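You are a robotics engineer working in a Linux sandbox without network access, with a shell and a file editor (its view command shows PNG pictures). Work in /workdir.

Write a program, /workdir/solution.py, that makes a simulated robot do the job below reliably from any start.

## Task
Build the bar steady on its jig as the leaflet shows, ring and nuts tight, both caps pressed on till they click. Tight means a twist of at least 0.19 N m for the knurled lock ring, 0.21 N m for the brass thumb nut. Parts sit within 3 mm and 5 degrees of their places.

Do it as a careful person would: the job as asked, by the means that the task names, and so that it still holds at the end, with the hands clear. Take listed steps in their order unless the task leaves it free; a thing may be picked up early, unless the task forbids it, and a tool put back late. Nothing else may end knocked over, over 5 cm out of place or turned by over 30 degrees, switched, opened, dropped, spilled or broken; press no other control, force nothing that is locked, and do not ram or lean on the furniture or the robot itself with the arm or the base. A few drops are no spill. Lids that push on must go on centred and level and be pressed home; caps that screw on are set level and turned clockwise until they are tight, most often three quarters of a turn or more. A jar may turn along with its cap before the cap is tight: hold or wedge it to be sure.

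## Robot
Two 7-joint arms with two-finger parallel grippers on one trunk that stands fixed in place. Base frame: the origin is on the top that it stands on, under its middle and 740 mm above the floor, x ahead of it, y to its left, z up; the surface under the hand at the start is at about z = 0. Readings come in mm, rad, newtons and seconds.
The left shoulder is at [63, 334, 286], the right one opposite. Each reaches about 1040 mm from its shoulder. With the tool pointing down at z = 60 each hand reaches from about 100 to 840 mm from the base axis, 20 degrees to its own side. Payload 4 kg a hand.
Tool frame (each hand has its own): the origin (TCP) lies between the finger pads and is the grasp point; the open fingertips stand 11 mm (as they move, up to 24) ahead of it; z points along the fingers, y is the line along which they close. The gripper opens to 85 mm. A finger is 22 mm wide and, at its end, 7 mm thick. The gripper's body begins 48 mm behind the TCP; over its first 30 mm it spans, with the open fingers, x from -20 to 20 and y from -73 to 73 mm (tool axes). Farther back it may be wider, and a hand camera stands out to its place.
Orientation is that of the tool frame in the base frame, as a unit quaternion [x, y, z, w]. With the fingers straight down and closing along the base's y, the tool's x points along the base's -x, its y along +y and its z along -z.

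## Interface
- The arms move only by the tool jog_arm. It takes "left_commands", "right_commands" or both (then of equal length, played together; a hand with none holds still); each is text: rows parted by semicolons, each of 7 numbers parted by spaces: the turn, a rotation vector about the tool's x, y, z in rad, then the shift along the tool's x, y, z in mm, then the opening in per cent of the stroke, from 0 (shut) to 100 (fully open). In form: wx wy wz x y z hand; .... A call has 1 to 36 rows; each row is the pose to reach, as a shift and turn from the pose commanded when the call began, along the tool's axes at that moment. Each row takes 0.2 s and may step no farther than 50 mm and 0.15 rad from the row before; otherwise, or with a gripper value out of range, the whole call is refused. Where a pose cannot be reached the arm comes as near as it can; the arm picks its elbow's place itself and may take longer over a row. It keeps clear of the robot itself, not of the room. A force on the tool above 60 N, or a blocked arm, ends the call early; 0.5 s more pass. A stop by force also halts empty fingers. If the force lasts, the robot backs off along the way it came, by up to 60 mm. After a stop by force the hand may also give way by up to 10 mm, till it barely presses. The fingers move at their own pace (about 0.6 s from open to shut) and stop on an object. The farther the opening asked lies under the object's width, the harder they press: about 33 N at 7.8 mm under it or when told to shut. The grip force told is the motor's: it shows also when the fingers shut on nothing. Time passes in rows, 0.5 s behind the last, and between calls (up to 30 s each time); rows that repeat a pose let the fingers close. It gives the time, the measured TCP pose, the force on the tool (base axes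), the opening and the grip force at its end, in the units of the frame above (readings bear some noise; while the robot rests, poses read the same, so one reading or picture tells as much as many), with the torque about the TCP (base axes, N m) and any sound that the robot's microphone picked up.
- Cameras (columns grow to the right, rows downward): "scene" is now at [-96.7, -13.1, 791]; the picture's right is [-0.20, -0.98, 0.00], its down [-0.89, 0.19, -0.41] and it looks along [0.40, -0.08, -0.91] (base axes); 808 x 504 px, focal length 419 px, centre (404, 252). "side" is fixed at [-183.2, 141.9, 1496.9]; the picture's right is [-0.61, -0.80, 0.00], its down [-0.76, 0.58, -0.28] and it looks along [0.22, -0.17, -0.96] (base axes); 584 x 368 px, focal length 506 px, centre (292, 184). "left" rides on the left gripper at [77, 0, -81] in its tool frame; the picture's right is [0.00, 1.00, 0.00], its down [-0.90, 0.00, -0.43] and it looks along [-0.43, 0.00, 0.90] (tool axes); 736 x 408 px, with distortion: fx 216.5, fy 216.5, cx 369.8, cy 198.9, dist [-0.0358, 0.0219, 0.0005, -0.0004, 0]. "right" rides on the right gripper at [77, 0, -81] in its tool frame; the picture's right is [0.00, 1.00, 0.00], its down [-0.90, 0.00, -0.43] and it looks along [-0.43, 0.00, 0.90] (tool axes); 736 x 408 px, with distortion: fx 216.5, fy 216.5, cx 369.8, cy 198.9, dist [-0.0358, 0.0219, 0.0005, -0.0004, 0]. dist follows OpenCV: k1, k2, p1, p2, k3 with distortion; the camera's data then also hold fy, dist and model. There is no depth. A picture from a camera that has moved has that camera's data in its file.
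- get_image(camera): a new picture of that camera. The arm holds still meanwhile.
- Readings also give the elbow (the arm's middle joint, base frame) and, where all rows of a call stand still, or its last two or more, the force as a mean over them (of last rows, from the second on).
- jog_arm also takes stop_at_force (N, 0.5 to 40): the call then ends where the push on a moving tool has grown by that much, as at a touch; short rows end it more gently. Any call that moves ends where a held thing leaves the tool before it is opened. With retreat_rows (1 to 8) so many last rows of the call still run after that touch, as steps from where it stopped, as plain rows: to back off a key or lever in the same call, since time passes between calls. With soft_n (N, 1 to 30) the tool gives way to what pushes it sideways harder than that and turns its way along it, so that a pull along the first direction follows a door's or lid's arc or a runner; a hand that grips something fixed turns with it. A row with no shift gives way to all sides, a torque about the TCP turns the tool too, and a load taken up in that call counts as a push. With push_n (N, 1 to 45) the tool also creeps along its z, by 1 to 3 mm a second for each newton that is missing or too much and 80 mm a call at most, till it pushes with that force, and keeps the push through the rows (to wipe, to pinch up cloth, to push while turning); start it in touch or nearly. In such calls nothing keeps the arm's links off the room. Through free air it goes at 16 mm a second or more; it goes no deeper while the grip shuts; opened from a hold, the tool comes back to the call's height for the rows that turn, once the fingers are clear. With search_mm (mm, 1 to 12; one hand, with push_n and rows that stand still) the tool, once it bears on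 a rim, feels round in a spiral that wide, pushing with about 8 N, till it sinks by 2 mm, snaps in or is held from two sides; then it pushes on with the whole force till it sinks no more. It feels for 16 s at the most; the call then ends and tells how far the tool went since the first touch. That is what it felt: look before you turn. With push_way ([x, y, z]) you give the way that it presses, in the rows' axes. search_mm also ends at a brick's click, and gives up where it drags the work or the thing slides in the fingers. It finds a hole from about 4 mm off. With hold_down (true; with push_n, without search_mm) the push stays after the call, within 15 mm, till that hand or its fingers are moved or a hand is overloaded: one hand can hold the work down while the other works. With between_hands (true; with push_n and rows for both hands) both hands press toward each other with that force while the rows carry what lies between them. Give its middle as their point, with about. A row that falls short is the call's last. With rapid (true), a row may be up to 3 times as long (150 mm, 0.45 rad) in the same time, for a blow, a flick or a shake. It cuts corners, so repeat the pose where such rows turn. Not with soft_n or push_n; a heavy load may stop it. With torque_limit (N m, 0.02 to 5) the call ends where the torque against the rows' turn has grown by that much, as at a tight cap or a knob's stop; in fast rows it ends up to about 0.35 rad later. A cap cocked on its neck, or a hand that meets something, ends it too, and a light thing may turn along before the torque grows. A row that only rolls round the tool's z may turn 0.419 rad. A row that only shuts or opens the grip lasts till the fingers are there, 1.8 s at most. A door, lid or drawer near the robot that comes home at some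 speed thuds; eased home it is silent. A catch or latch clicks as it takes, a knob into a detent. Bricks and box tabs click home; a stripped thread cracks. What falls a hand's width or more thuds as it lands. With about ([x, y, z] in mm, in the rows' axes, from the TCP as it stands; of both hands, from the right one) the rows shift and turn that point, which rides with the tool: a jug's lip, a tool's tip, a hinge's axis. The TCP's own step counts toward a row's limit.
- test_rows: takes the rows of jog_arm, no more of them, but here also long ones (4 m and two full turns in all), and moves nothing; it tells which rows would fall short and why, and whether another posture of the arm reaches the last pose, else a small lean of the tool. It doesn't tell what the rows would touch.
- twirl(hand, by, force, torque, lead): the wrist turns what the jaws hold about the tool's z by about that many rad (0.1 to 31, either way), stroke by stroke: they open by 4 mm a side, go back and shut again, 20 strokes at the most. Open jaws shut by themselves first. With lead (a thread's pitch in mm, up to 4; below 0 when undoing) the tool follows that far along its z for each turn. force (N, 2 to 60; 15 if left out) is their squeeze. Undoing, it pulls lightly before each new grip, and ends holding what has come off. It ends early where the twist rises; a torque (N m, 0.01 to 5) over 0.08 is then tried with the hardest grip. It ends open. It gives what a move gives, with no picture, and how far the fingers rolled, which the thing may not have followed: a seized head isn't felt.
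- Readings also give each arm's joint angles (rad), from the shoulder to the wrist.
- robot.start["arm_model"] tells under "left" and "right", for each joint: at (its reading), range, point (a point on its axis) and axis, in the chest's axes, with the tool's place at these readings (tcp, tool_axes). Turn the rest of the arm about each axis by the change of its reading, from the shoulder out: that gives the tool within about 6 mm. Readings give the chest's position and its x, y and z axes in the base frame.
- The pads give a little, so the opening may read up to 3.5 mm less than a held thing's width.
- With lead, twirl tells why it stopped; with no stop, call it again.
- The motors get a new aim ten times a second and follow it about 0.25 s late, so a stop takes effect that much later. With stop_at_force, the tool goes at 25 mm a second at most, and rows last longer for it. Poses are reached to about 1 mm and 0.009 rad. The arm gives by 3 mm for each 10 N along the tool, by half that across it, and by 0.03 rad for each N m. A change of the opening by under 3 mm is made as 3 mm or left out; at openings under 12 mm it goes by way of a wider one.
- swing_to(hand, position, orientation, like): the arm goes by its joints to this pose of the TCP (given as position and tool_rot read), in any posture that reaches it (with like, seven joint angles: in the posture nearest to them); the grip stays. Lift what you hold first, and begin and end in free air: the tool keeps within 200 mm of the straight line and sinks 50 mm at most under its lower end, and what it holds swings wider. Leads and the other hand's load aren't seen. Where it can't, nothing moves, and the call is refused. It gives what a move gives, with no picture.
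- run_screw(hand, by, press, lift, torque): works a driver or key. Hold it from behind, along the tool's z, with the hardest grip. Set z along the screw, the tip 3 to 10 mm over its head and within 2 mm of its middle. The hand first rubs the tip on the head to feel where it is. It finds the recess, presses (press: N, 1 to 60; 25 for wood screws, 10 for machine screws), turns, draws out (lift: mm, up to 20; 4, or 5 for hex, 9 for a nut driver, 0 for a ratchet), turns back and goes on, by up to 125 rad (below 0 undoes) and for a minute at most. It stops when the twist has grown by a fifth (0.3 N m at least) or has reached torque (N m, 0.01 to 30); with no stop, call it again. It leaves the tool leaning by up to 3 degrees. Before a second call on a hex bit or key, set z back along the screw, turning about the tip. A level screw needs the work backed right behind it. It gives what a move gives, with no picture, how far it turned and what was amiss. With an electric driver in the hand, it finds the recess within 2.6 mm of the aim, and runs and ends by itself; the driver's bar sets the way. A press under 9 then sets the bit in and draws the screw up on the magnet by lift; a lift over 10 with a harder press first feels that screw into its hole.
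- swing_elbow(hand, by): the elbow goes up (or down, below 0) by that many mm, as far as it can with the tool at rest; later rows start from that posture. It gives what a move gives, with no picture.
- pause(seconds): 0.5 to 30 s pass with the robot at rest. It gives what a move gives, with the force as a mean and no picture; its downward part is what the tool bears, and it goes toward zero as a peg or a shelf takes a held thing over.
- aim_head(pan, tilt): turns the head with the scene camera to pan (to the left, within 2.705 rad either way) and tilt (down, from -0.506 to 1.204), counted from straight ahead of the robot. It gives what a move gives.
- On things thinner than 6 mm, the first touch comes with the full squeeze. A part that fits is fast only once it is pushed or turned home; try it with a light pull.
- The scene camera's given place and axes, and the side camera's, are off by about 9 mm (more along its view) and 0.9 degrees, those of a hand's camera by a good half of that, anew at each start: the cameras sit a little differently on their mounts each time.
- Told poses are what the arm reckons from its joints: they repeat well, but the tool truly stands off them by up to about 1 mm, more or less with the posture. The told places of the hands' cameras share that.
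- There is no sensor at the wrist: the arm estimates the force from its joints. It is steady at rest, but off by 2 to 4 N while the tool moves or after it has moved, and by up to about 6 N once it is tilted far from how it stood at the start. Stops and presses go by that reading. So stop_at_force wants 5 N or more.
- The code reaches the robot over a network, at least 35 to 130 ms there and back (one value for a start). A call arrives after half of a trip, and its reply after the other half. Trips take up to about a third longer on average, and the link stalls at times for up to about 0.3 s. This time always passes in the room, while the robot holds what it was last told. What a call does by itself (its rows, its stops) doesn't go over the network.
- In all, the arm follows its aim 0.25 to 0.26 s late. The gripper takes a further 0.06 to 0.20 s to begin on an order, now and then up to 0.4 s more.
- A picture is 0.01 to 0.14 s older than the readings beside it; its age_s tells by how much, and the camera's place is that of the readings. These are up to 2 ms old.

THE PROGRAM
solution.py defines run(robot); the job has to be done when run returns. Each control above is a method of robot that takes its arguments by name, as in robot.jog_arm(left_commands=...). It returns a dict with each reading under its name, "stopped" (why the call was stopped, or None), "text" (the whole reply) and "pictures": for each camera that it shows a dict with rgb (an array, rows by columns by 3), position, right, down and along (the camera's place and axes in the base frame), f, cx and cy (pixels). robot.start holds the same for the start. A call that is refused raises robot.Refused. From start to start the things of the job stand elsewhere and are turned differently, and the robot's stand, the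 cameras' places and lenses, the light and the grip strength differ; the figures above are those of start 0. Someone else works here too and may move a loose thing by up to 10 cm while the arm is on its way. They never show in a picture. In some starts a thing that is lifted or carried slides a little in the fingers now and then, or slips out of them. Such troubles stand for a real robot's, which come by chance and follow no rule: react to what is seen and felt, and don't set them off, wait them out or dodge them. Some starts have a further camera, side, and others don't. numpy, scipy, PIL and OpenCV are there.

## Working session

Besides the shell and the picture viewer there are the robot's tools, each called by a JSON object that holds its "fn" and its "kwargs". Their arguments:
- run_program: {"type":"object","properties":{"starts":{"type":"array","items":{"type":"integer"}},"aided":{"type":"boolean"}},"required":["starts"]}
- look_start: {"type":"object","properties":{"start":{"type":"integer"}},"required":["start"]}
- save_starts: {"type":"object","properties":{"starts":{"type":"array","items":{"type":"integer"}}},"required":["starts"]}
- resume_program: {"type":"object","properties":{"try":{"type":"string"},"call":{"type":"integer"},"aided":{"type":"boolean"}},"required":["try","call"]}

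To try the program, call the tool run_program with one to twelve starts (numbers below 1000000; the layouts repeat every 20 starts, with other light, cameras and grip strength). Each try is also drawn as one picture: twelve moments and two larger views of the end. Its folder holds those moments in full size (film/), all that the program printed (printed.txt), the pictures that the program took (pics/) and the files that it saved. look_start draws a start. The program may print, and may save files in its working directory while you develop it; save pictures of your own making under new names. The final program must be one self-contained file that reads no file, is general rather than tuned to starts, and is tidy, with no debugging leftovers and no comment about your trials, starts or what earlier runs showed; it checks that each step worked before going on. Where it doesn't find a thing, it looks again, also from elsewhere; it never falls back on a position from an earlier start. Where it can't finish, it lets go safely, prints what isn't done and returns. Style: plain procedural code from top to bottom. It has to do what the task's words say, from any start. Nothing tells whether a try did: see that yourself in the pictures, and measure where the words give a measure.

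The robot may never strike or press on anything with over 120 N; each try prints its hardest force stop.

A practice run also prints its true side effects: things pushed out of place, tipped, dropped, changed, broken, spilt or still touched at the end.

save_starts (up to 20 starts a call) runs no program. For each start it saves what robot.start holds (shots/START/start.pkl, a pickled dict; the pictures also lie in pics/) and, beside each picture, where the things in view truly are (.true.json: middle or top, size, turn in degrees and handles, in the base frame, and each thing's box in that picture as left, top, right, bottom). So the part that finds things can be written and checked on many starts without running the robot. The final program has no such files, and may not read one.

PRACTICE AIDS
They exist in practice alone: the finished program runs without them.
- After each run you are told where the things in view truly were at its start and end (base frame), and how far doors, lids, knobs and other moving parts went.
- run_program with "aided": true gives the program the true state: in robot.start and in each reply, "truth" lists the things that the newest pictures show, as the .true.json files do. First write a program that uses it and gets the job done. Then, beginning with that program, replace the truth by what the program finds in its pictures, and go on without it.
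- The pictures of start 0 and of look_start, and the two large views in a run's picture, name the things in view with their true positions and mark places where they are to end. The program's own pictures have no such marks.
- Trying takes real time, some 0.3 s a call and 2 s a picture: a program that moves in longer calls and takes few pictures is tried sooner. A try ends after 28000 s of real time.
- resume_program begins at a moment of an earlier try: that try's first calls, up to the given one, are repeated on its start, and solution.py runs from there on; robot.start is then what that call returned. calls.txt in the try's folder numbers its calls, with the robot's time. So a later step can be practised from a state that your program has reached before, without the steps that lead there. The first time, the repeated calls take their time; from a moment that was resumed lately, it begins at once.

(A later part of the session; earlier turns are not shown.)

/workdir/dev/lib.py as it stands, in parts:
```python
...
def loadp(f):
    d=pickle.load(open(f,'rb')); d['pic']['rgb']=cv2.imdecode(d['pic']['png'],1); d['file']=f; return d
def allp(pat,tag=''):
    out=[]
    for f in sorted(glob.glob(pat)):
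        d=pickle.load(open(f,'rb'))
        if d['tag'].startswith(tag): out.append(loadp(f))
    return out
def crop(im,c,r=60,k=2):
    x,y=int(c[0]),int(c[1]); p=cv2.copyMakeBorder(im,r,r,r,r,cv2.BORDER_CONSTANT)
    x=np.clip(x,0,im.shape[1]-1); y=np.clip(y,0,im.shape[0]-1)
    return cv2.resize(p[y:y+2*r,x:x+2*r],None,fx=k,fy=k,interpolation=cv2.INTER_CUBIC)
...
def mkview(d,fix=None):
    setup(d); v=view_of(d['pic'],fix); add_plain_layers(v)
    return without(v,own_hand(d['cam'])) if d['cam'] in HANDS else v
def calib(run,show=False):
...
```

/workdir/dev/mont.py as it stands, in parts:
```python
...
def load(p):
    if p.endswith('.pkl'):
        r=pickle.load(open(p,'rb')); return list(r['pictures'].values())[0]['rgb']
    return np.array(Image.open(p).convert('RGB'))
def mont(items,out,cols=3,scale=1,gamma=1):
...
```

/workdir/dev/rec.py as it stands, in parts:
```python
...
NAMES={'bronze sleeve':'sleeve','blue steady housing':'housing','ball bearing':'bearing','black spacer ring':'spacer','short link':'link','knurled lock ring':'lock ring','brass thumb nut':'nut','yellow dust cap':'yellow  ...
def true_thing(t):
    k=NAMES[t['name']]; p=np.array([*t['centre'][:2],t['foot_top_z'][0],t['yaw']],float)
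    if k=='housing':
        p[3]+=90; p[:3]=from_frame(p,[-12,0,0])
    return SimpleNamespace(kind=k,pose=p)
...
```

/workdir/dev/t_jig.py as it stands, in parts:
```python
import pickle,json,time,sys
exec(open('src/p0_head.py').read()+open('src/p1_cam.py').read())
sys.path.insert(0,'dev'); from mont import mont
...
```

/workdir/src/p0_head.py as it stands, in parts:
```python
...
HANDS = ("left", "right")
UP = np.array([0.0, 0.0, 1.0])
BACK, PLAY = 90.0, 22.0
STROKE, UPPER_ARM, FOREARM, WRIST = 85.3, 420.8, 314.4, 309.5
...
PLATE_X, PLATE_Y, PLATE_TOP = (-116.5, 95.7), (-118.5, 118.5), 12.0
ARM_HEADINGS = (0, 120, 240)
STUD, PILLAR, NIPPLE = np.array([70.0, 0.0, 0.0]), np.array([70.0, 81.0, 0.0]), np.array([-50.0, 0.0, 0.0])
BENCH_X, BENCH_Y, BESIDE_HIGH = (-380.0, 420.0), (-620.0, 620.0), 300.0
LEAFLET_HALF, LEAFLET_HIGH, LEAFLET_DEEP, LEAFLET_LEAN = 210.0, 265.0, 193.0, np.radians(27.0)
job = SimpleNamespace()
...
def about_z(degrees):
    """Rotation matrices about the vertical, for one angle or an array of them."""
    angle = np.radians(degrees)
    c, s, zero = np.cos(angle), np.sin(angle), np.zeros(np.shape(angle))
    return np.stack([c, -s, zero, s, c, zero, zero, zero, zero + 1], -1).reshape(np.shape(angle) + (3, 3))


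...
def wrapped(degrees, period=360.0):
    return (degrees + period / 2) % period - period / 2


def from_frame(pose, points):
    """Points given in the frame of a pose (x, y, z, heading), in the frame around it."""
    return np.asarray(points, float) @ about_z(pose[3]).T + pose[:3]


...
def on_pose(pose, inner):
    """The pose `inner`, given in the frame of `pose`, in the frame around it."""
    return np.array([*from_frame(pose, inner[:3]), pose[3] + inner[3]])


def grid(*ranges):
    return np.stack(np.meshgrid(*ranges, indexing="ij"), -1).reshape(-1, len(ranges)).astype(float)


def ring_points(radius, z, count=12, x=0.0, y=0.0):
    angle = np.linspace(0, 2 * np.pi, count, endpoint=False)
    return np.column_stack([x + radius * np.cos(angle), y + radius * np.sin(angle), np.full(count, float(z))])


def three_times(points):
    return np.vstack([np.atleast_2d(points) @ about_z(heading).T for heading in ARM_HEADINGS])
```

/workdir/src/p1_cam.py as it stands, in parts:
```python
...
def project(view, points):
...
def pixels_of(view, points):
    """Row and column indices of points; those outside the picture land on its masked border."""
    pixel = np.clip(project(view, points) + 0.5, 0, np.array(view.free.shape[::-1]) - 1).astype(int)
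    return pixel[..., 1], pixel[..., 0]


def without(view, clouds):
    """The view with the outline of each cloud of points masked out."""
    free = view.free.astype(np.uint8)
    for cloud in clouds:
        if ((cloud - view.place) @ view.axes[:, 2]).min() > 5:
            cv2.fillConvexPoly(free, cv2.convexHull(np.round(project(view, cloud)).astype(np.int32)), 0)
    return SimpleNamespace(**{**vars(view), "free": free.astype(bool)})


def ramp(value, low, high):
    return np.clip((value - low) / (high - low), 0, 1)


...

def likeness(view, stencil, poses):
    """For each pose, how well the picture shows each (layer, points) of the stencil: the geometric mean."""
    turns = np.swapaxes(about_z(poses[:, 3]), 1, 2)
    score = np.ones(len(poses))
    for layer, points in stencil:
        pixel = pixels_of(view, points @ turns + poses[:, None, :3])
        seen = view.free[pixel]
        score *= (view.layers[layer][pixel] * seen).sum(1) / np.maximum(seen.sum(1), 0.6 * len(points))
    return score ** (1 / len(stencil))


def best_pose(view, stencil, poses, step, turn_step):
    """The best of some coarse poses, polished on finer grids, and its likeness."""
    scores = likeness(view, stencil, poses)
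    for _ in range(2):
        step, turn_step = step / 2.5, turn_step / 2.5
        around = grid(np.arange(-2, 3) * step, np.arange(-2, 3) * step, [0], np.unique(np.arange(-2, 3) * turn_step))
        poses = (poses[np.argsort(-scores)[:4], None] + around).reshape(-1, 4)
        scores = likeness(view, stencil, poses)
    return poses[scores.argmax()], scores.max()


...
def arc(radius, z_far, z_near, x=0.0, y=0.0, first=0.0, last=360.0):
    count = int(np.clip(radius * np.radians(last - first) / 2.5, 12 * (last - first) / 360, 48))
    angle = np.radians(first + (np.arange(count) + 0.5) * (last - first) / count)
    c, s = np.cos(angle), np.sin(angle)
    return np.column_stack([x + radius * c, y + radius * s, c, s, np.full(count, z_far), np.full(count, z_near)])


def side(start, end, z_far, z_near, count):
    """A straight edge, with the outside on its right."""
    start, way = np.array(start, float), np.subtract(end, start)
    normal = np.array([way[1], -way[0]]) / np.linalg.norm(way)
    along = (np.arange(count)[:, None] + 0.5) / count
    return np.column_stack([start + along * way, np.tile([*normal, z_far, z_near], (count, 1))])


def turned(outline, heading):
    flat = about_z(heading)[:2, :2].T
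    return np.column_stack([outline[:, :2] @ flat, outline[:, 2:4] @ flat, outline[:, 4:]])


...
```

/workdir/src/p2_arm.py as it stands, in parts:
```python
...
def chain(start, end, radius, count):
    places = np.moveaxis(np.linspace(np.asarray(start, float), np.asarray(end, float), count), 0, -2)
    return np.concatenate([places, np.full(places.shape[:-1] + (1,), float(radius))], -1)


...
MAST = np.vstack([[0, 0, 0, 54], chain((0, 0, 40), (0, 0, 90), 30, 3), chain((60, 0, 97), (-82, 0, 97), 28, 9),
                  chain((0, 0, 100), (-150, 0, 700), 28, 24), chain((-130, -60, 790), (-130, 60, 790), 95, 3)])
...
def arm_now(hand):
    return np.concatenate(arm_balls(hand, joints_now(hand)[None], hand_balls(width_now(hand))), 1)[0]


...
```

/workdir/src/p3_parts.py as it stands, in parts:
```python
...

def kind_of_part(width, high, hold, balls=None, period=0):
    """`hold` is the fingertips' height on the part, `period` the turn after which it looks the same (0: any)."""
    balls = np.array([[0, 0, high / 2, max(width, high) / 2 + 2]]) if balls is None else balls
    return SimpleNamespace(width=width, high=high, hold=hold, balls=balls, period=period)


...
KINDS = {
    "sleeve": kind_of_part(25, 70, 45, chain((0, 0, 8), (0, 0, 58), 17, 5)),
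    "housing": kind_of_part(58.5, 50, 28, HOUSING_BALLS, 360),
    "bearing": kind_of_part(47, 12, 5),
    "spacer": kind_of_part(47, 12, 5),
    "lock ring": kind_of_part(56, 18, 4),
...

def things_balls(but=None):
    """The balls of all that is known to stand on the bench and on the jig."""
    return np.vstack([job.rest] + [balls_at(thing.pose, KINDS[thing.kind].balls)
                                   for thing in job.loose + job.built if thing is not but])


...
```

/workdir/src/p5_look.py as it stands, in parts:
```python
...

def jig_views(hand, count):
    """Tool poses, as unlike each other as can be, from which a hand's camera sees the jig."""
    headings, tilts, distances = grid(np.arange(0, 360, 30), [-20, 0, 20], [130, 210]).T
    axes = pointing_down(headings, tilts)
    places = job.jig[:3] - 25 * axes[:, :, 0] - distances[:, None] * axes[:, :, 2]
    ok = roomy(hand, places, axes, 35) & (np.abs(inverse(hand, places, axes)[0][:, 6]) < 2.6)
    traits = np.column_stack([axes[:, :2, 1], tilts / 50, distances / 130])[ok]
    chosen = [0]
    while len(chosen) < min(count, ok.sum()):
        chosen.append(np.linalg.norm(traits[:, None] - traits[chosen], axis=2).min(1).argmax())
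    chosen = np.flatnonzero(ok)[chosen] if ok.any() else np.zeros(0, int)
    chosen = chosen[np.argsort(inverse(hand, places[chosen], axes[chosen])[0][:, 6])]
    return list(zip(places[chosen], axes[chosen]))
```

View /workdir/tmp/a.png

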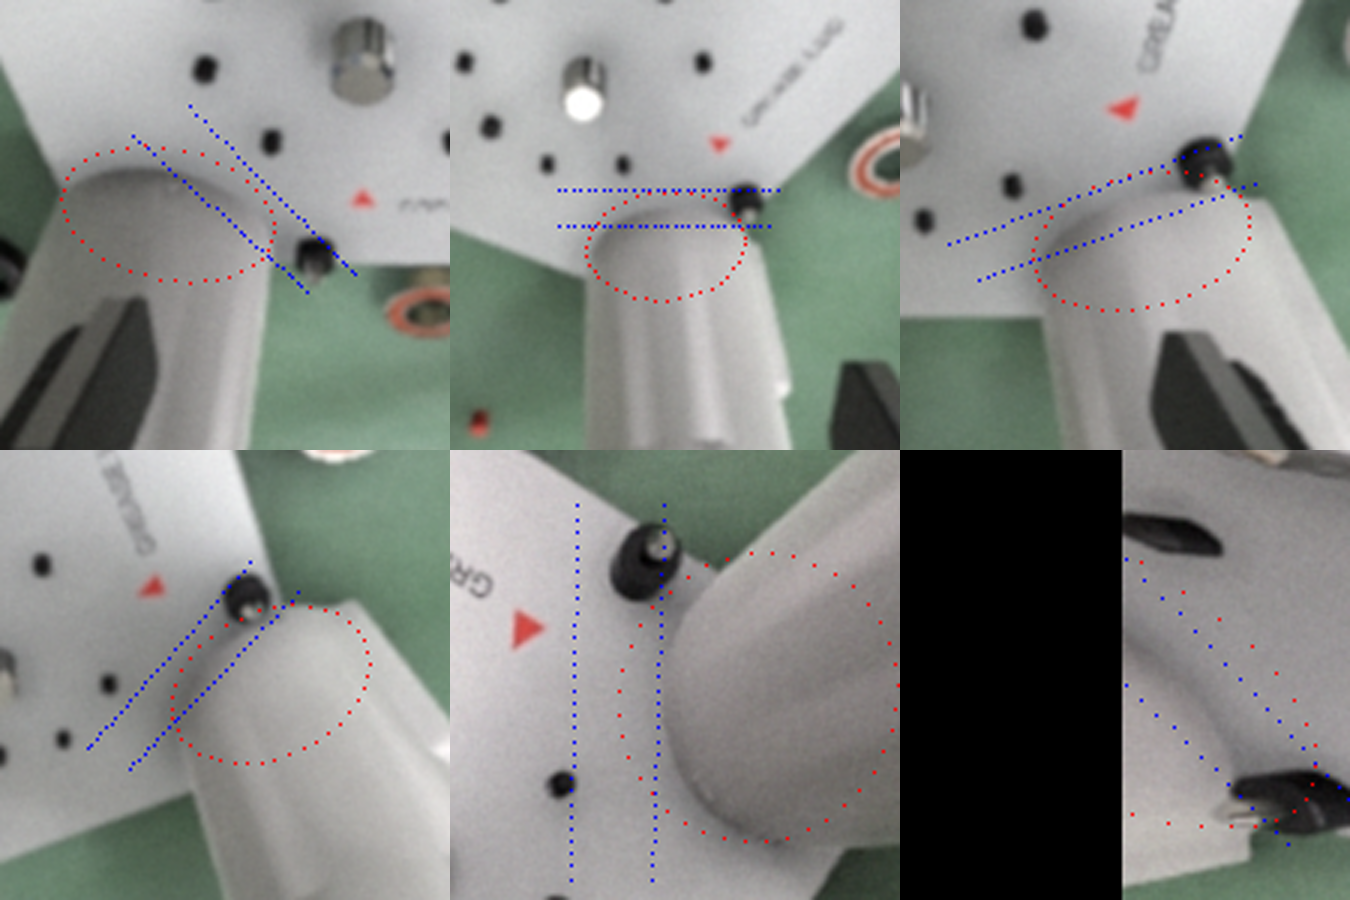

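```bash
cd /workdir && cat > tmp/v4.py <<'EOF'
exec(open('dev/lib.py').read())
C=pickle.load(open('tmp/cal17.pkl','rb'))
S={k:[] for k in KINDS}; B=[]
PT={'sleeve':ring_points(11.2,70),'housing':three_times([[55,6,10],[55,-6,10]]),'bearing':ring_points(18,12),'spacer':ring_points(21.2,12),'lock ring':ring_points(20,18),'link':grid([-27,0,27],[-6,6],[8]),'nut':ring_points(9,16),'red cap':ring_points(2,15),'yellow cap':ring_points(6,20)}
for s in (0,5,15,18):
    for d in allp(f'runs/017_start{s}/p*.pkl'):
        if d['cam'] not in C[s] or (s==15 and d['cam']=='right'): continue
        v=mkview(d,C[s][d['cam']][0])
        g=v.rgb[(v.layers['green']>0.9)&v.free]
        if len(g)<1000: continue
        bench=np.median(g,0); B.append(bench)
        for t in d['truth']:
            if t['name'] not in NAMES: continue
            th=true_thing(t); px=pixels_of(v,from_frame(th.pose,PT[th.kind]))
            if v.free[px].all() and np.linalg.norm(v.place-th.pose[:3])<400: S[th.kind].append(np.median(v.rgb[px],0)/bench)
    print(s,np.percentile(B,[0,50,100],axis=0).ravel()); B=[]
for k,a in S.items():
    a=np.array(a); print(k,len(a))
    for n,x in (('r/g',a[:,0]/a[:,1]),('b/g',a[:,2]/a[:,1]),('g',a[:,1])): print('   ',n,np.percentile(x,[0,5,25,50,75,95,100]))
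EOF
python3 tmp/v4.py
```

```text
0 [ 78.   95.   78.   93.5 113.   93.  107.  132.  109. ]
5 [ 72.   84.   68.  103.5 118.   94.  133.  152.  121. ]
15 [ 93.  115.   96.  102.5 125.5 107.  129.  157.  136. ]
18 [ 73.  89.  77.  86. 107.  91.  99. 122. 105.]
sleeve 16
    r/g [1.04 1.17 1.3  1.38 1.4  1.43 1.47]
    b/g [0.88 0.89 0.91 0.94 0.99 1.09 1.16]
    g [0.92 0.96 1.07 1.15 1.21 1.68 1.83]
housing 8
    r/g [0.47 0.48 0.53 0.54 0.58 0.71 0.76]
    b/g [2.26 2.29 2.49 2.56 2.59 2.63 2.64]
    g [0.6  0.63 0.7  0.76 0.77 0.81 0.81]
bearing 38
    r/g [1.46 1.72 2.01 2.12 2.44 2.55 2.58]
    b/g [0.82 0.83 0.88 0.97 0.99 1.04 1.06]
    g [0.38 0.53 0.62 0.67 0.78 0.9  1.  ]
spacer 15
    r/g [1.08 1.09 1.15 1.21 1.25 1.29 1.32]
    b/g [1.05 1.05 1.11 1.16 1.2  1.25 1.26]
    g [0.27 0.28 0.31 0.38 0.49 0.66 0.68]
lock ring 14
    r/g [1.16 1.17 1.21 1.25 1.26 1.29 1.3 ]
    b/g [1.12 1.13 1.16 1.17 1.2  1.22 1.23]
    g [0.7  0.73 0.99 1.46 1.89 2.14 2.25]
link 56
    r/g [0.26 0.3  0.36 0.42 0.53 0.7  0.93]
    b/g [1.82 2.14 2.27 2.35 2.38 2.42 2.43]
    g [0.43 0.57 0.62 0.65 0.66 0.76 0.82]
nut 61
    r/g [1.12 1.16 1.3  1.4  1.42 1.45 1.47]
    b/g [0.66 0.68 0.71 0.74 0.81 1.25 1.34]
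    g [0.25 0.9  1.19 1.45 1.79 2.22 2.45]
red cap 23
    r/g [2.81 2.86 3.42 3.53 3.7  3.82 3.94]
    b/g [1.04 1.06 1.08 1.09 1.1  1.14 1.16]
    g [0.45 0.46 0.51 0.56 0.58 0.74 0.77]
yellow cap 10
    r/g [1.37 1.39 1.44 1.47 1.53 1.54 1.54]
    b/g [0.3  0.32 0.34 0.39 0.4  0.43 0.44]
    g [1.15 1.2  1.4  1.45 1.51 1.55 1.57]
```

```bash
cd /workdir && python3 - <<'EOF'
p=open('src/p1_cam.py').read()
a=p.index('def without'); b=p.index('def ramp')
p=p[:a]+'''def outside_of(view, clouds):
    """The pixels that lie outside the outline of each cloud of points."""
    free = view.free.astype(np.uint8)
    for cloud in clouds:
        ahead = cloud[(cloud - view.place) @ view.axes[:, 2] > 5]
        if len(ahead) > 2:
            cv2.fillConvexPoly(free, cv2.convexHull(np.round(project(view, ahead)).astype(np.int32)), 0)
    return free.astype(bool)


def without(view, clouds):
    return SimpleNamespace(**{**vars(view), "free": outside_of(view, clouds)})


def as_clouds(balls):
    ways = grid([-1, 0, 1], [-1, 0, 1], [-1, 0, 1])
    return balls[:, None, :3] + balls[:, None, 3:] * ways / np.maximum(np.linalg.norm(ways, axis=1, keepdims=True), 1)


'''+p[b:]
a=p.index('def likeness'); b=p.index('def best_pose')
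p=p[:a]+'''def add_colour_layers(view, bench):
    """Layers for the parts' colours, balanced on the colour that the bench has in this picture."""
    red, green, blue = np.moveaxis((view.rgb + 3) / (bench + 3) * np.float32([0.81, 1, 0.855]), 2, 0)
    layers = view.layers
    layers["bench"] = ramp(np.maximum(red, blue) / green, 0.98, 0.91)
    layers["red"] = ramp(red / green, 1.2, 1.45)
    layers["blue"] = ramp(blue / green, 1.1, 1.35)
    layers["yellow"] = ramp(blue / green, 0.6, 0.48) * (1 - layers["red"])
    layers["brass"] = np.maximum(ramp(blue / red, 0.9, 0.76) * (1 - layers["red"]), ramp(green, 1.6, 1.9))
    plain = ramp(np.maximum(red, blue) / green, 1.3, 1.15) * ramp(blue / red, 0.7, 0.85) * (1 - layers["bench"])
    layers["black"] = plain * ramp(green, 0.85, 0.6)
    layers["steel"] = plain * ramp(green, 0.4, 0.6)
    for name in ("bench", "red", "blue", "dot"):
        layers["not " + name] = 1 - layers[name]


def likeness(view, stencil, poses):
    """For each pose, how well the picture shows each (layer, points) of the stencil: the geometric mean."""
    score, live = np.ones(len(poses)), np.arange(len(poses))
    for layer, points in stencil:
        pixel = pixels_of(view, points @ np.swapaxes(about_z(poses[live, 3]), 1, 2) + poses[live, None, :3])
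        seen = view.free[pixel]
        score[live] *= (view.layers[layer][pixel] * seen).sum(1) / np.maximum(seen.sum(1), 0.6 * len(points))
        live = np.flatnonzero(score > 0.02)
    return np.where(score > 0.02, score, 0) ** (1 / len(stencil))


'''+p[b:]
open('src/p1_cam.py','w').write(p)

p=open('src/p3_parts.py').read()
a=p.index('def kind_of_part'); b=p.index('def things_balls')
p=p[:a]+'''def kind_of_part(width, high, hold, stencil, outline, balls=None, period=0):
    """`hold` is the fingertips' height on the part, `period` the turn after which it looks the same (0: any)."""
    balls = np.array([[0, 0, high / 2, max(width, high) / 2 + 2]]) if balls is None else balls
    return SimpleNamespace(width=width, high=high, hold=hold, stencil=stencil, outline=np.vstack(outline),
                           balls=balls, period=period)


def halo(radius, high):
    """Points just round the picture of a round part whose x leads toward the camera."""
    points = ring_points(radius, 0, 16)
    return points + high * UP * (points[:, :1] < 0)


def rims(high, *radii):
    """The edges of a round part: the circles on its top, and the foot of its outer wall."""
    return [arc(radius, high, high) for radius in radii] + [arc(radii[0], np.nan, 0)]


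HOLES = grid([-40.6, -13.5, 13.5, 40.6], [0], [8])
ARM_EDGES = np.vstack([side((34, -13), (68, -13), 10, 10, 8), side((68, 13), (34, 13), 10, 10, 8),
                       arc(13, 10, 10, 70, 0, -90, 90)])
REST_BALLS = np.column_stack([grid(np.linspace(-37, 37, 5), np.linspace(-67, 67, 9), [2]), np.full(45, 12)])
KINDS = {
    "sleeve": kind_of_part(
        25, 70, 45,
        [("brass", ring_points(11.2, 70)), ("not bench", ring_points(6, 70, 6)), ("not bench", ring_points(14, 3)),
         ("not blue", ring_points(14, 3)), ("bench", np.vstack([halo(21, 0)[[0, 1, 2, 3, 4, 12, 13, 14, 15]]])),
         ("bench", np.vstack([halo(17.5, 70)[5:12], grid([0], [-17.5, 17.5], [35, 52, 70])]))],
        [arc(12.5, 70, 70), arc(10, 70, 70), arc(16, np.nan, 1.5)], chain((0, 0, 8), (0, 0, 58), 17, 5)),
    "housing": kind_of_part(
        58.5, 50, 28,
        [("blue", ring_points(26.5, 50)), ("not bench", three_times(grid([45, 60, 75], [-7, 7], [10]))),
         ("bench", three_times(grid([58, 72], [-24, 24], [5]))), ("not bench", np.array([[-42, 0, 10], [-50, 0, 16]])),
         ("bench", grid([-45, -55], [0], [10]) @ about_z(120)), ("bench", grid([-45, -55], [0], [10]) @ about_z(240))],
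        [arc(29.3, 50, 50), arc(23.7, 50, 50)] + [turned(ARM_EDGES, heading) for heading in ARM_HEADINGS],
        np.vstack([[0, 0, 25, 36], [-48, 0, 12, 16]] + [chain((0, 0, 8), arm + 8 * UP, 17, 5) for arm in three_times(STUD)]),
        360),
    "bearing": kind_of_part(
        47, 12, 5,
        [("red", ring_points(18, 12)), ("not red", ring_points(7, 12, 6)), ("bench", halo(29, 12))],
        rims(12, 23.5, 20.8, 15.2, 12.6)),
    "spacer": kind_of_part(
        47, 12, 5,
        [("black", ring_points(21.2, 12)), ("bench", grid([0, 6], [-6, 6], [12])), ("bench", halo(28.5, 12))],
        rims(12, 23.5, 19)),
    "lock ring": kind_of_part(
        56, 18, 4,
        [("steel", ring_points(24, 18)), ("steel", ring_points(17, 18)), ("bench", halo(33, 18))],
        rims(18, 28, 13)),
    "link": kind_of_part(
        25, 8, 0.5,
        [("blue", grid([-27, 0, 27], [0], [8])), ("blue", grid([-45, -20, 20, 45], [-8.5, 8.5], [8])), ("dot", HOLES),
         ("not blue", grid([-40, -20, 0, 20, 40], [-20, 20], [4])), ("not blue", grid([-62, 62], [-5, 5], [4]))],
        [side((-40, -12.5), (40, -12.5), 8, 8, 14), side((40, 12.5), (-40, 12.5), 8, 8, 14),
         arc(12.5, 8, 8, 40.8, 0, -90, 90), arc(12.5, 8, 8, -40.8, 0, 90, 270)] + [arc(4.35, 8, 8, x) for x in HOLES[:, 0]],
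        chain((-42, 0, 4), (42, 0, 4), 13.5, 8), 180),
    "nut": kind_of_part(
        28, 16, 3,
        [("brass", ring_points(9.5, 16)), ("dot", ring_points(1, 16, 4)), ("bench", halo(19, 16))],
        rims(16, 14, 4.2)),
    "red cap": kind_of_part(
        14, 15, 5,
        [("red", ring_points(3.5, 15, 6)), ("red", ring_points(3.5, 7, 6)), ("bench", halo(12, 15))],
        rims(15, 7)),
    "yellow cap": kind_of_part(
        27, 20, 10,
        [("yellow", ring_points(9.5, 20)), ("not dot", ring_points(1, 20, 4)), ("bench", halo(18.5, 20))],
        rims(20, 13.4)),
}


def find_parts(view, spots):
    """The parts that a picture shows on some spots of the bench, the likeliest first."""
    found = []
    for kind, part in KINDS.items():
        toward = np.degrees(np.arctan2(*(view.place - spots)[:, 1::-1].T))
        poses = np.column_stack([spots + (REST_HIGH * UP if kind == "link" else 0), toward])
        if part.period:
            poses = poses[likeness(view, [("blue", np.array([[0, 0, 8]]))] if kind == "link" else part.stencil[:1], poses) > 0.5]
            poses = (poses[:, None] + grid([0], [0], [0], np.arange(0, part.period, 7.5))).reshape(-1, 4)
        scores = likeness(view, part.stencil, poses)
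        for _ in range(5):
            if not len(scores) or scores.max() < 0.55:
                break
            pose, score = best_pose(view, part.stencil, poses[[scores.argmax()]], 3, 7.5 * bool(part.period))
            found.append(SimpleNamespace(kind=kind, pose=pose, score=score, range=np.linalg.norm(view.place - pose[:3])))
            scores[np.linalg.norm(poses[:, :2] - pose[:2], axis=1) < 30] = 0
    return sorted(found, key=lambda thing: -thing.score)


'''+p[b:]
open('src/p3_parts.py','w').write(p)
p=open('src/p0_head.py').read()
p=p.replace("BACK, PLAY =","REST_HIGH = 15.0\nBACK, PLAY =")
open('src/p0_head.py','w').write(p)
p=open('src/p5_look.py').read()
p=p.replace('''def jig_views(hand, count):''','''def open_bench(view):
    """Adds the colour layers to a view, and returns the spots of the bench that it shows with something on them."""
    plate = grid(PLATE_X, PLATE_Y, [0, PLATE_TOP])
    leaflet = np.vstack([grid(np.linspace(x, LEAFLET_DEEP, 6), np.linspace(-LEAFLET_HALF, LEAFLET_HALF, 9), [z])
                         for z in np.linspace(0, LEAFLET_HIGH, 6) for x in [z * np.tan(LEAFLET_LEAN)]])
    bodies = np.vstack([MAST - [0, 0, 0, 6]] + [arm_now(hand)[:23] - [0, 0, 0, 6] for hand in HANDS])
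    view.open = outside_of(view, [from_frame(job.jig, plate), from_frame(on_pose(job.jig, job.leaflet), leaflet),
                                  *as_clouds(bodies)])
    spots = from_frame(job.jig, grid(np.arange(*BENCH_X, 4), np.arange(*BENCH_Y, 4), [0]))
    pixel = pixels_of(view, spots + 8 * UP)
    shown = view.open[pixel] & (np.linalg.norm(spots - view.place, axis=1) < 2.6 * view.f)
    green = shown & (view.layers["green"][pixel] > 0.5)
    add_colour_layers(view, np.median(view.rgb[pixel][green] if green.sum() > 50 else view.rgb.reshape(-1, 3), 0))
    view.layers["bench"][~view.open] = 0.75
    taken = (shown & (view.layers["not bench"][pixel] > 0.7)).reshape(len(np.arange(*BENCH_X, 4)), -1)
    return spots[shown & ndimage.maximum_filter(taken, 11).ravel()]


def jig_views(hand, count):''')
open('src/p5_look.py','w').write(p)
EOF
cat > dev/t_det.py <<'EOF'
exec(open('dev/lib.py').read())
import collections
runs=sys.argv[1:]
ST=collections.defaultdict(list); FP=[]; MISS=[]; T=[]
for run in runs:
    C=calib(run)
    D=allp(run+'/p*.pkl')
    for d in D:
        if d['jig'] is None or not d['truth']: continue
        if d['cam'] in HANDS and (d['cam'] not in C or 'start15' in run and d['cam']=='right'): continue
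        if d['cam'] in C: d['jig']=C[d['cam']][1]
        v=mkview(d,C[d['cam']][0] if d['cam'] in C else None)
        t=time.time(); F=find_parts(v,open_bench(v)); T.append(time.time()-t)
        TR=[true_thing(t) for t in d['truth'] if t['name'] in NAMES]
        tol=40 if d['cam']=='scene' else 14
        for f in F:
            m=[t for t in TR if t.kind==f.kind and np.linalg.norm(t.pose[:2]-f.pose[:2])<tol]
            f.ok=bool(m)
            if m and KINDS[f.kind].period and abs(wrapped(m[0].pose[3]-f.pose[3],KINDS[f.kind].period))>15: f.ok=False
            if not f.ok:
                sup=[g for g in F if g.score>f.score and np.linalg.norm(g.pose[:2]-f.pose[:2])<30]
                if not sup: FP.append((f.score,f.kind,d['file'],crop(d['pic']['rgb'],project(v,f.pose[:3]+8*UP),30,2)))
        for t in TR:
            px=pixels_of(v,from_frame(t.pose,ring_points(KINDS[t.kind].width/2,5)))
            rng=np.linalg.norm(t.pose[:3]-v.place)
            if not v.open[px].all() or rng>2.5*v.f: continue
            m=[f for f in F if f.ok and t.kind==f.kind and np.linalg.norm(t.pose[:2]-f.pose[:2])<tol]
            sc=m[0].score if m else 0
            near=d['tag']=='near '+t.kind and np.linalg.norm(project(v,t.pose[:3])-[370,170])<60
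            ST[t.kind,'near' if near else 'scene' if d['cam']=='scene' else 'far'].append(sc)
            if sc<(0.85 if near else 0.7): MISS.append((sc,t.kind+(' NEAR' if near else ''),d['file'],crop(d['pic']['rgb'],project(v,t.pose[:3]+8*UP),30,2)))
for k in sorted(ST): print(k,len(ST[k]),np.percentile(ST[k],[0,10,25,50,90]))
print('time',np.mean(T),np.max(T))
def show(L,out):
    ims=[]
    for sc,k,f,im in L[:48]:
        im=im.copy(); cv2.putText(im,'%s %.2f'%(k,sc),(1,10),0,0.38,(255,255,0)); cv2.putText(im,f.split('start')[1][:-4],(1,116),0,0.38,(255,255,0)); ims.append(im)
    if ims: mont(ims,out,cols=12)
FP.sort(key=lambda x:-x[0]); MISS.sort(key=lambda x:('NEAR' not in x[1],x[0])); print(len(FP),len(MISS))
show(FP,'tmp/a.png'); show(MISS,'tmp/b.png')
EOF
python3 dev/t_det.py runs/017_start*
```

```text
('bearing', 'far') 31 [0.74 0.89 0.97 1.   1.  ]
('bearing', 'near') 5 [0.99 0.99 1.   1.   1.  ]
('housing', 'far') 16 [0.   0.   0.   0.9  0.97]
('housing', 'near') 4 [0.   0.   0.   0.49 0.99]
('link', 'far') 65 [0.   0.91 0.96 1.   1.  ]
('link', 'near') 12 [1. 1. 1. 1. 1.]
('lock ring', 'far') 17 [0.97 0.98 0.99 1.   1.  ]
('lock ring', 'near') 2 [1. 1. 1. 1. 1.]
('nut', 'far') 58 [0.   0.95 1.   1.   1.  ]
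('nut', 'near') 10 [1. 1. 1. 1. 1.]
('red cap', 'far') 24 [0.   0.99 1.   1.   1.  ]
('red cap', 'near') 4 [1. 1. 1. 1. 1.]
('sleeve', 'far') 21 [0.   0.   0.84 0.93 0.97]
('sleeve', 'near') 4 [0.87 0.9  0.94 0.98 1.  ]
('spacer', 'far') 12 [0.   0.83 0.95 0.99 1.  ]
('spacer', 'near') 3 [0.91 0.92 0.93 0.95 0.99]
('yellow cap', 'far') 9 [0.97 0.98 0.99 1.   1.  ]
('yellow cap', 'near') 4 [0.97 0.97 0.97 0.99 1.  ]
time 0.1638678530572166 0.45778322219848633
705 21
```

View /workdir/tmp/a.png

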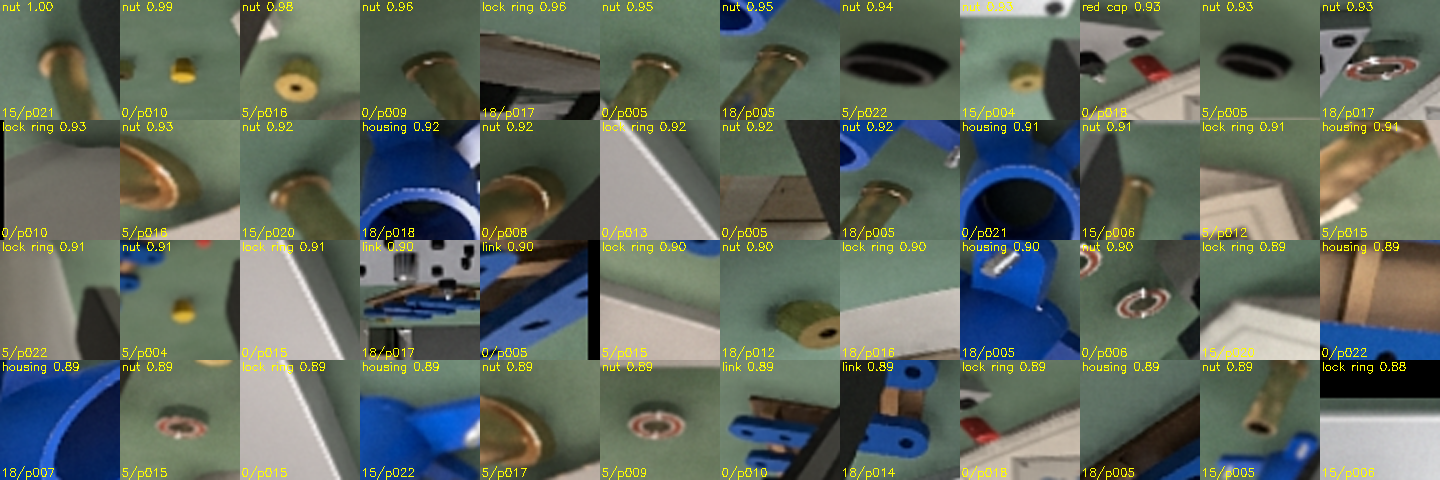

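View /workdir/tmp/b.png

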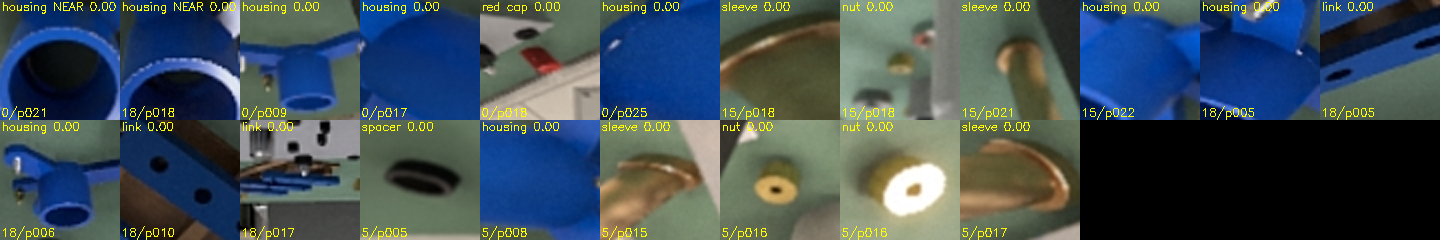

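```bash
cd /workdir && cat > tmp/v5.py <<'EOF'
exec(open('dev/lib.py').read())
C=pickle.load(open('tmp/cal17.pkl','rb'))
ims=[]
for s,k in ((0,21),(18,18),(5,16),(5,15)):
    d=loadp(f'runs/017_start{s}/p{k:03d}.pkl'); d['jig']=C[s][d['cam']][1]; v=mkview(d,C[s][d['cam']][0]); F=find_parts(v,open_bench(v))
    im=d['pic']['rgb'].copy(); im[~v.open]=im[~v.open]//2
    print(d['tag'],d['pic'].get('age_s'),[(f.kind,f.pose,round(f.score,2)) for f in F if f.score>0.88])
    for t in d['truth']:
        if t['name'] not in NAMES: continue
        th=true_thing(t); 
        if th.kind=='housing': print(th.pose)
        for n,(l,P) in enumerate(KINDS[th.kind].stencil):
            for p in project(v,from_frame(th.pose,P)): cv2.circle(im,(int(round(p[0])),int(round(p[1]))),1,(255,0,255) if l=='bench' else (255,255,0),-1)
    ims.append(im)
mont(ims,'tmp/a.png',cols=2)
print([(d['cam'],d['tag'],d['truth'] and len(d['truth'])) for d in allp('runs/017_start0/p00*.pkl')])
EOF
python3 tmp/v5.py; grep -B1 "p016\|p015" runs/017_start5/log.txt | cut -c1-200
```

```text
near housing 0.026 [('housing', array([406.39, 270.59,   0.08,  83.63]), np.float64(0.91))]
[400.59 263.11   0.   195.  ]
near housing 0.024 [('red cap', array([272.6 , 541.51,   0.03, 143.92]), np.float64(1.0)), ('bearing', array([333.9 , 247.53,   0.03, 111.24]), np.float64(0.95)), ('sleeve', array([ -3.87, 585.04,   0.03,   4.58]), np.float64(0.94)), ('nut', array([ 14.69, 583.47,   0.03,   6.35]), np.float64(0.94)), ('housing', array([144.68, 497.61,   0.03,  77.51]), np.float64(0.92)), ('nut', array([331.26, 247.53,   0.03, 111.24]), np.float64(0.89))]
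[140.41 492.71   0.   198.  ]
near link 0.017 [('lock ring', array([ 170.88, -493.  ,   -0.07,   -3.94]), np.float64(1.0)), ('link', array([ 287.85, -536.94,   14.93,  159.14]), np.float64(1.0)), ('link', array([ 305.72, -482.92,   14.93,  -20.43]), np.float64(1.0)), ('link', array([ 324.23, -429.07,   14.93,  -20.43]), np.float64(1.0)), ('nut', array([ 162.74, -396.01,   -0.07,  -27.4 ]), np.float64(1.0)), ('red cap', array([ 412.71, -428.18,   -0.07, -117.03]), np.float64(1.0)), ('nut', array([ 165.62, -325.13,   -0.07,  -40.01]), np.float64(0.98)), ('nut', array([ 425.56, -211.09,   -0.07,  -99.21]), np.float64(0.93))]
[493.46 126.94   0.    57.  ]
near lock ring 0.026 [('lock ring', array([ 169.67, -495.56,   -0.07,  -59.48]), np.float64(1.0)), ('link', array([ 304.52, -481.72,   14.93,  -20.52]), np.float64(1.0)), ('link', array([ 324.23, -428.35,   14.93,  -19.77]), np.float64(1.0)), ('nut', array([ 149.1 , -318.85,   -0.07,  -74.46]), np.float64(1.0)), ('nut', array([ 161.3 , -395.29,   -0.07,  -71.68]), np.float64(1.0)), ('link', array([ 286.25, -537.17,   14.93,  -20.47]), np.float64(0.96)), ('red cap', array([ 405.96, -434.46,   -0.07, -137.81]), np.float64(0.91)), ('housing', array([ 448.66, -125.49,   -0.07,  177.48]), np.float64(0.91)), ('lock ring', array([ 308.15, -333.64,   -0.07, -106.9 ]), np.float64(0.9)), ('nut', array([ 127.76, -174.69,   -0.07,  -76.44]), np.float64(0.89))]
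[493.46 126.94   0.    57.  ]
[('scene', 'start', 16), ('right', 'start', 16), ('left', 'start', 16), ('side', 'start', 16), ('left', 'jig', 16), ('left', 'jig', 16), ('left', 'jig', 16), ('left', 'jig', 16), ('right', 'jig', 16), ('right', 'jig', 16)]
41 swing_to {'hand': 'right'} r t105.6 [185.9, -518.1, 109.8] F[3.0, -0.8, -0.8] M[0.17, 0.44, -0.06] w85.3 g0 j[-0.99  0.36  0.01  2.25 -0.02  0.79 -0.02] dj 0.01 dp 0.7 [1.1]
42 get_image {'camera': 'right'} p015 near lock ring [1.2]
--
44 swing_to {'hand': 'right'} r t107.7 [309.3, -481.2, 129.6] F[0.1, -1.6, -0.8] M[0.21, 0.16, -0.16] w85.3 g0 j[-0.56  0.26 -0.01  2.25  0.    0.63  0.22] dj 0.01 dp 0.9 [1.0]
45 get_image {'camera': 'right'} p016 near link [0.7]
```

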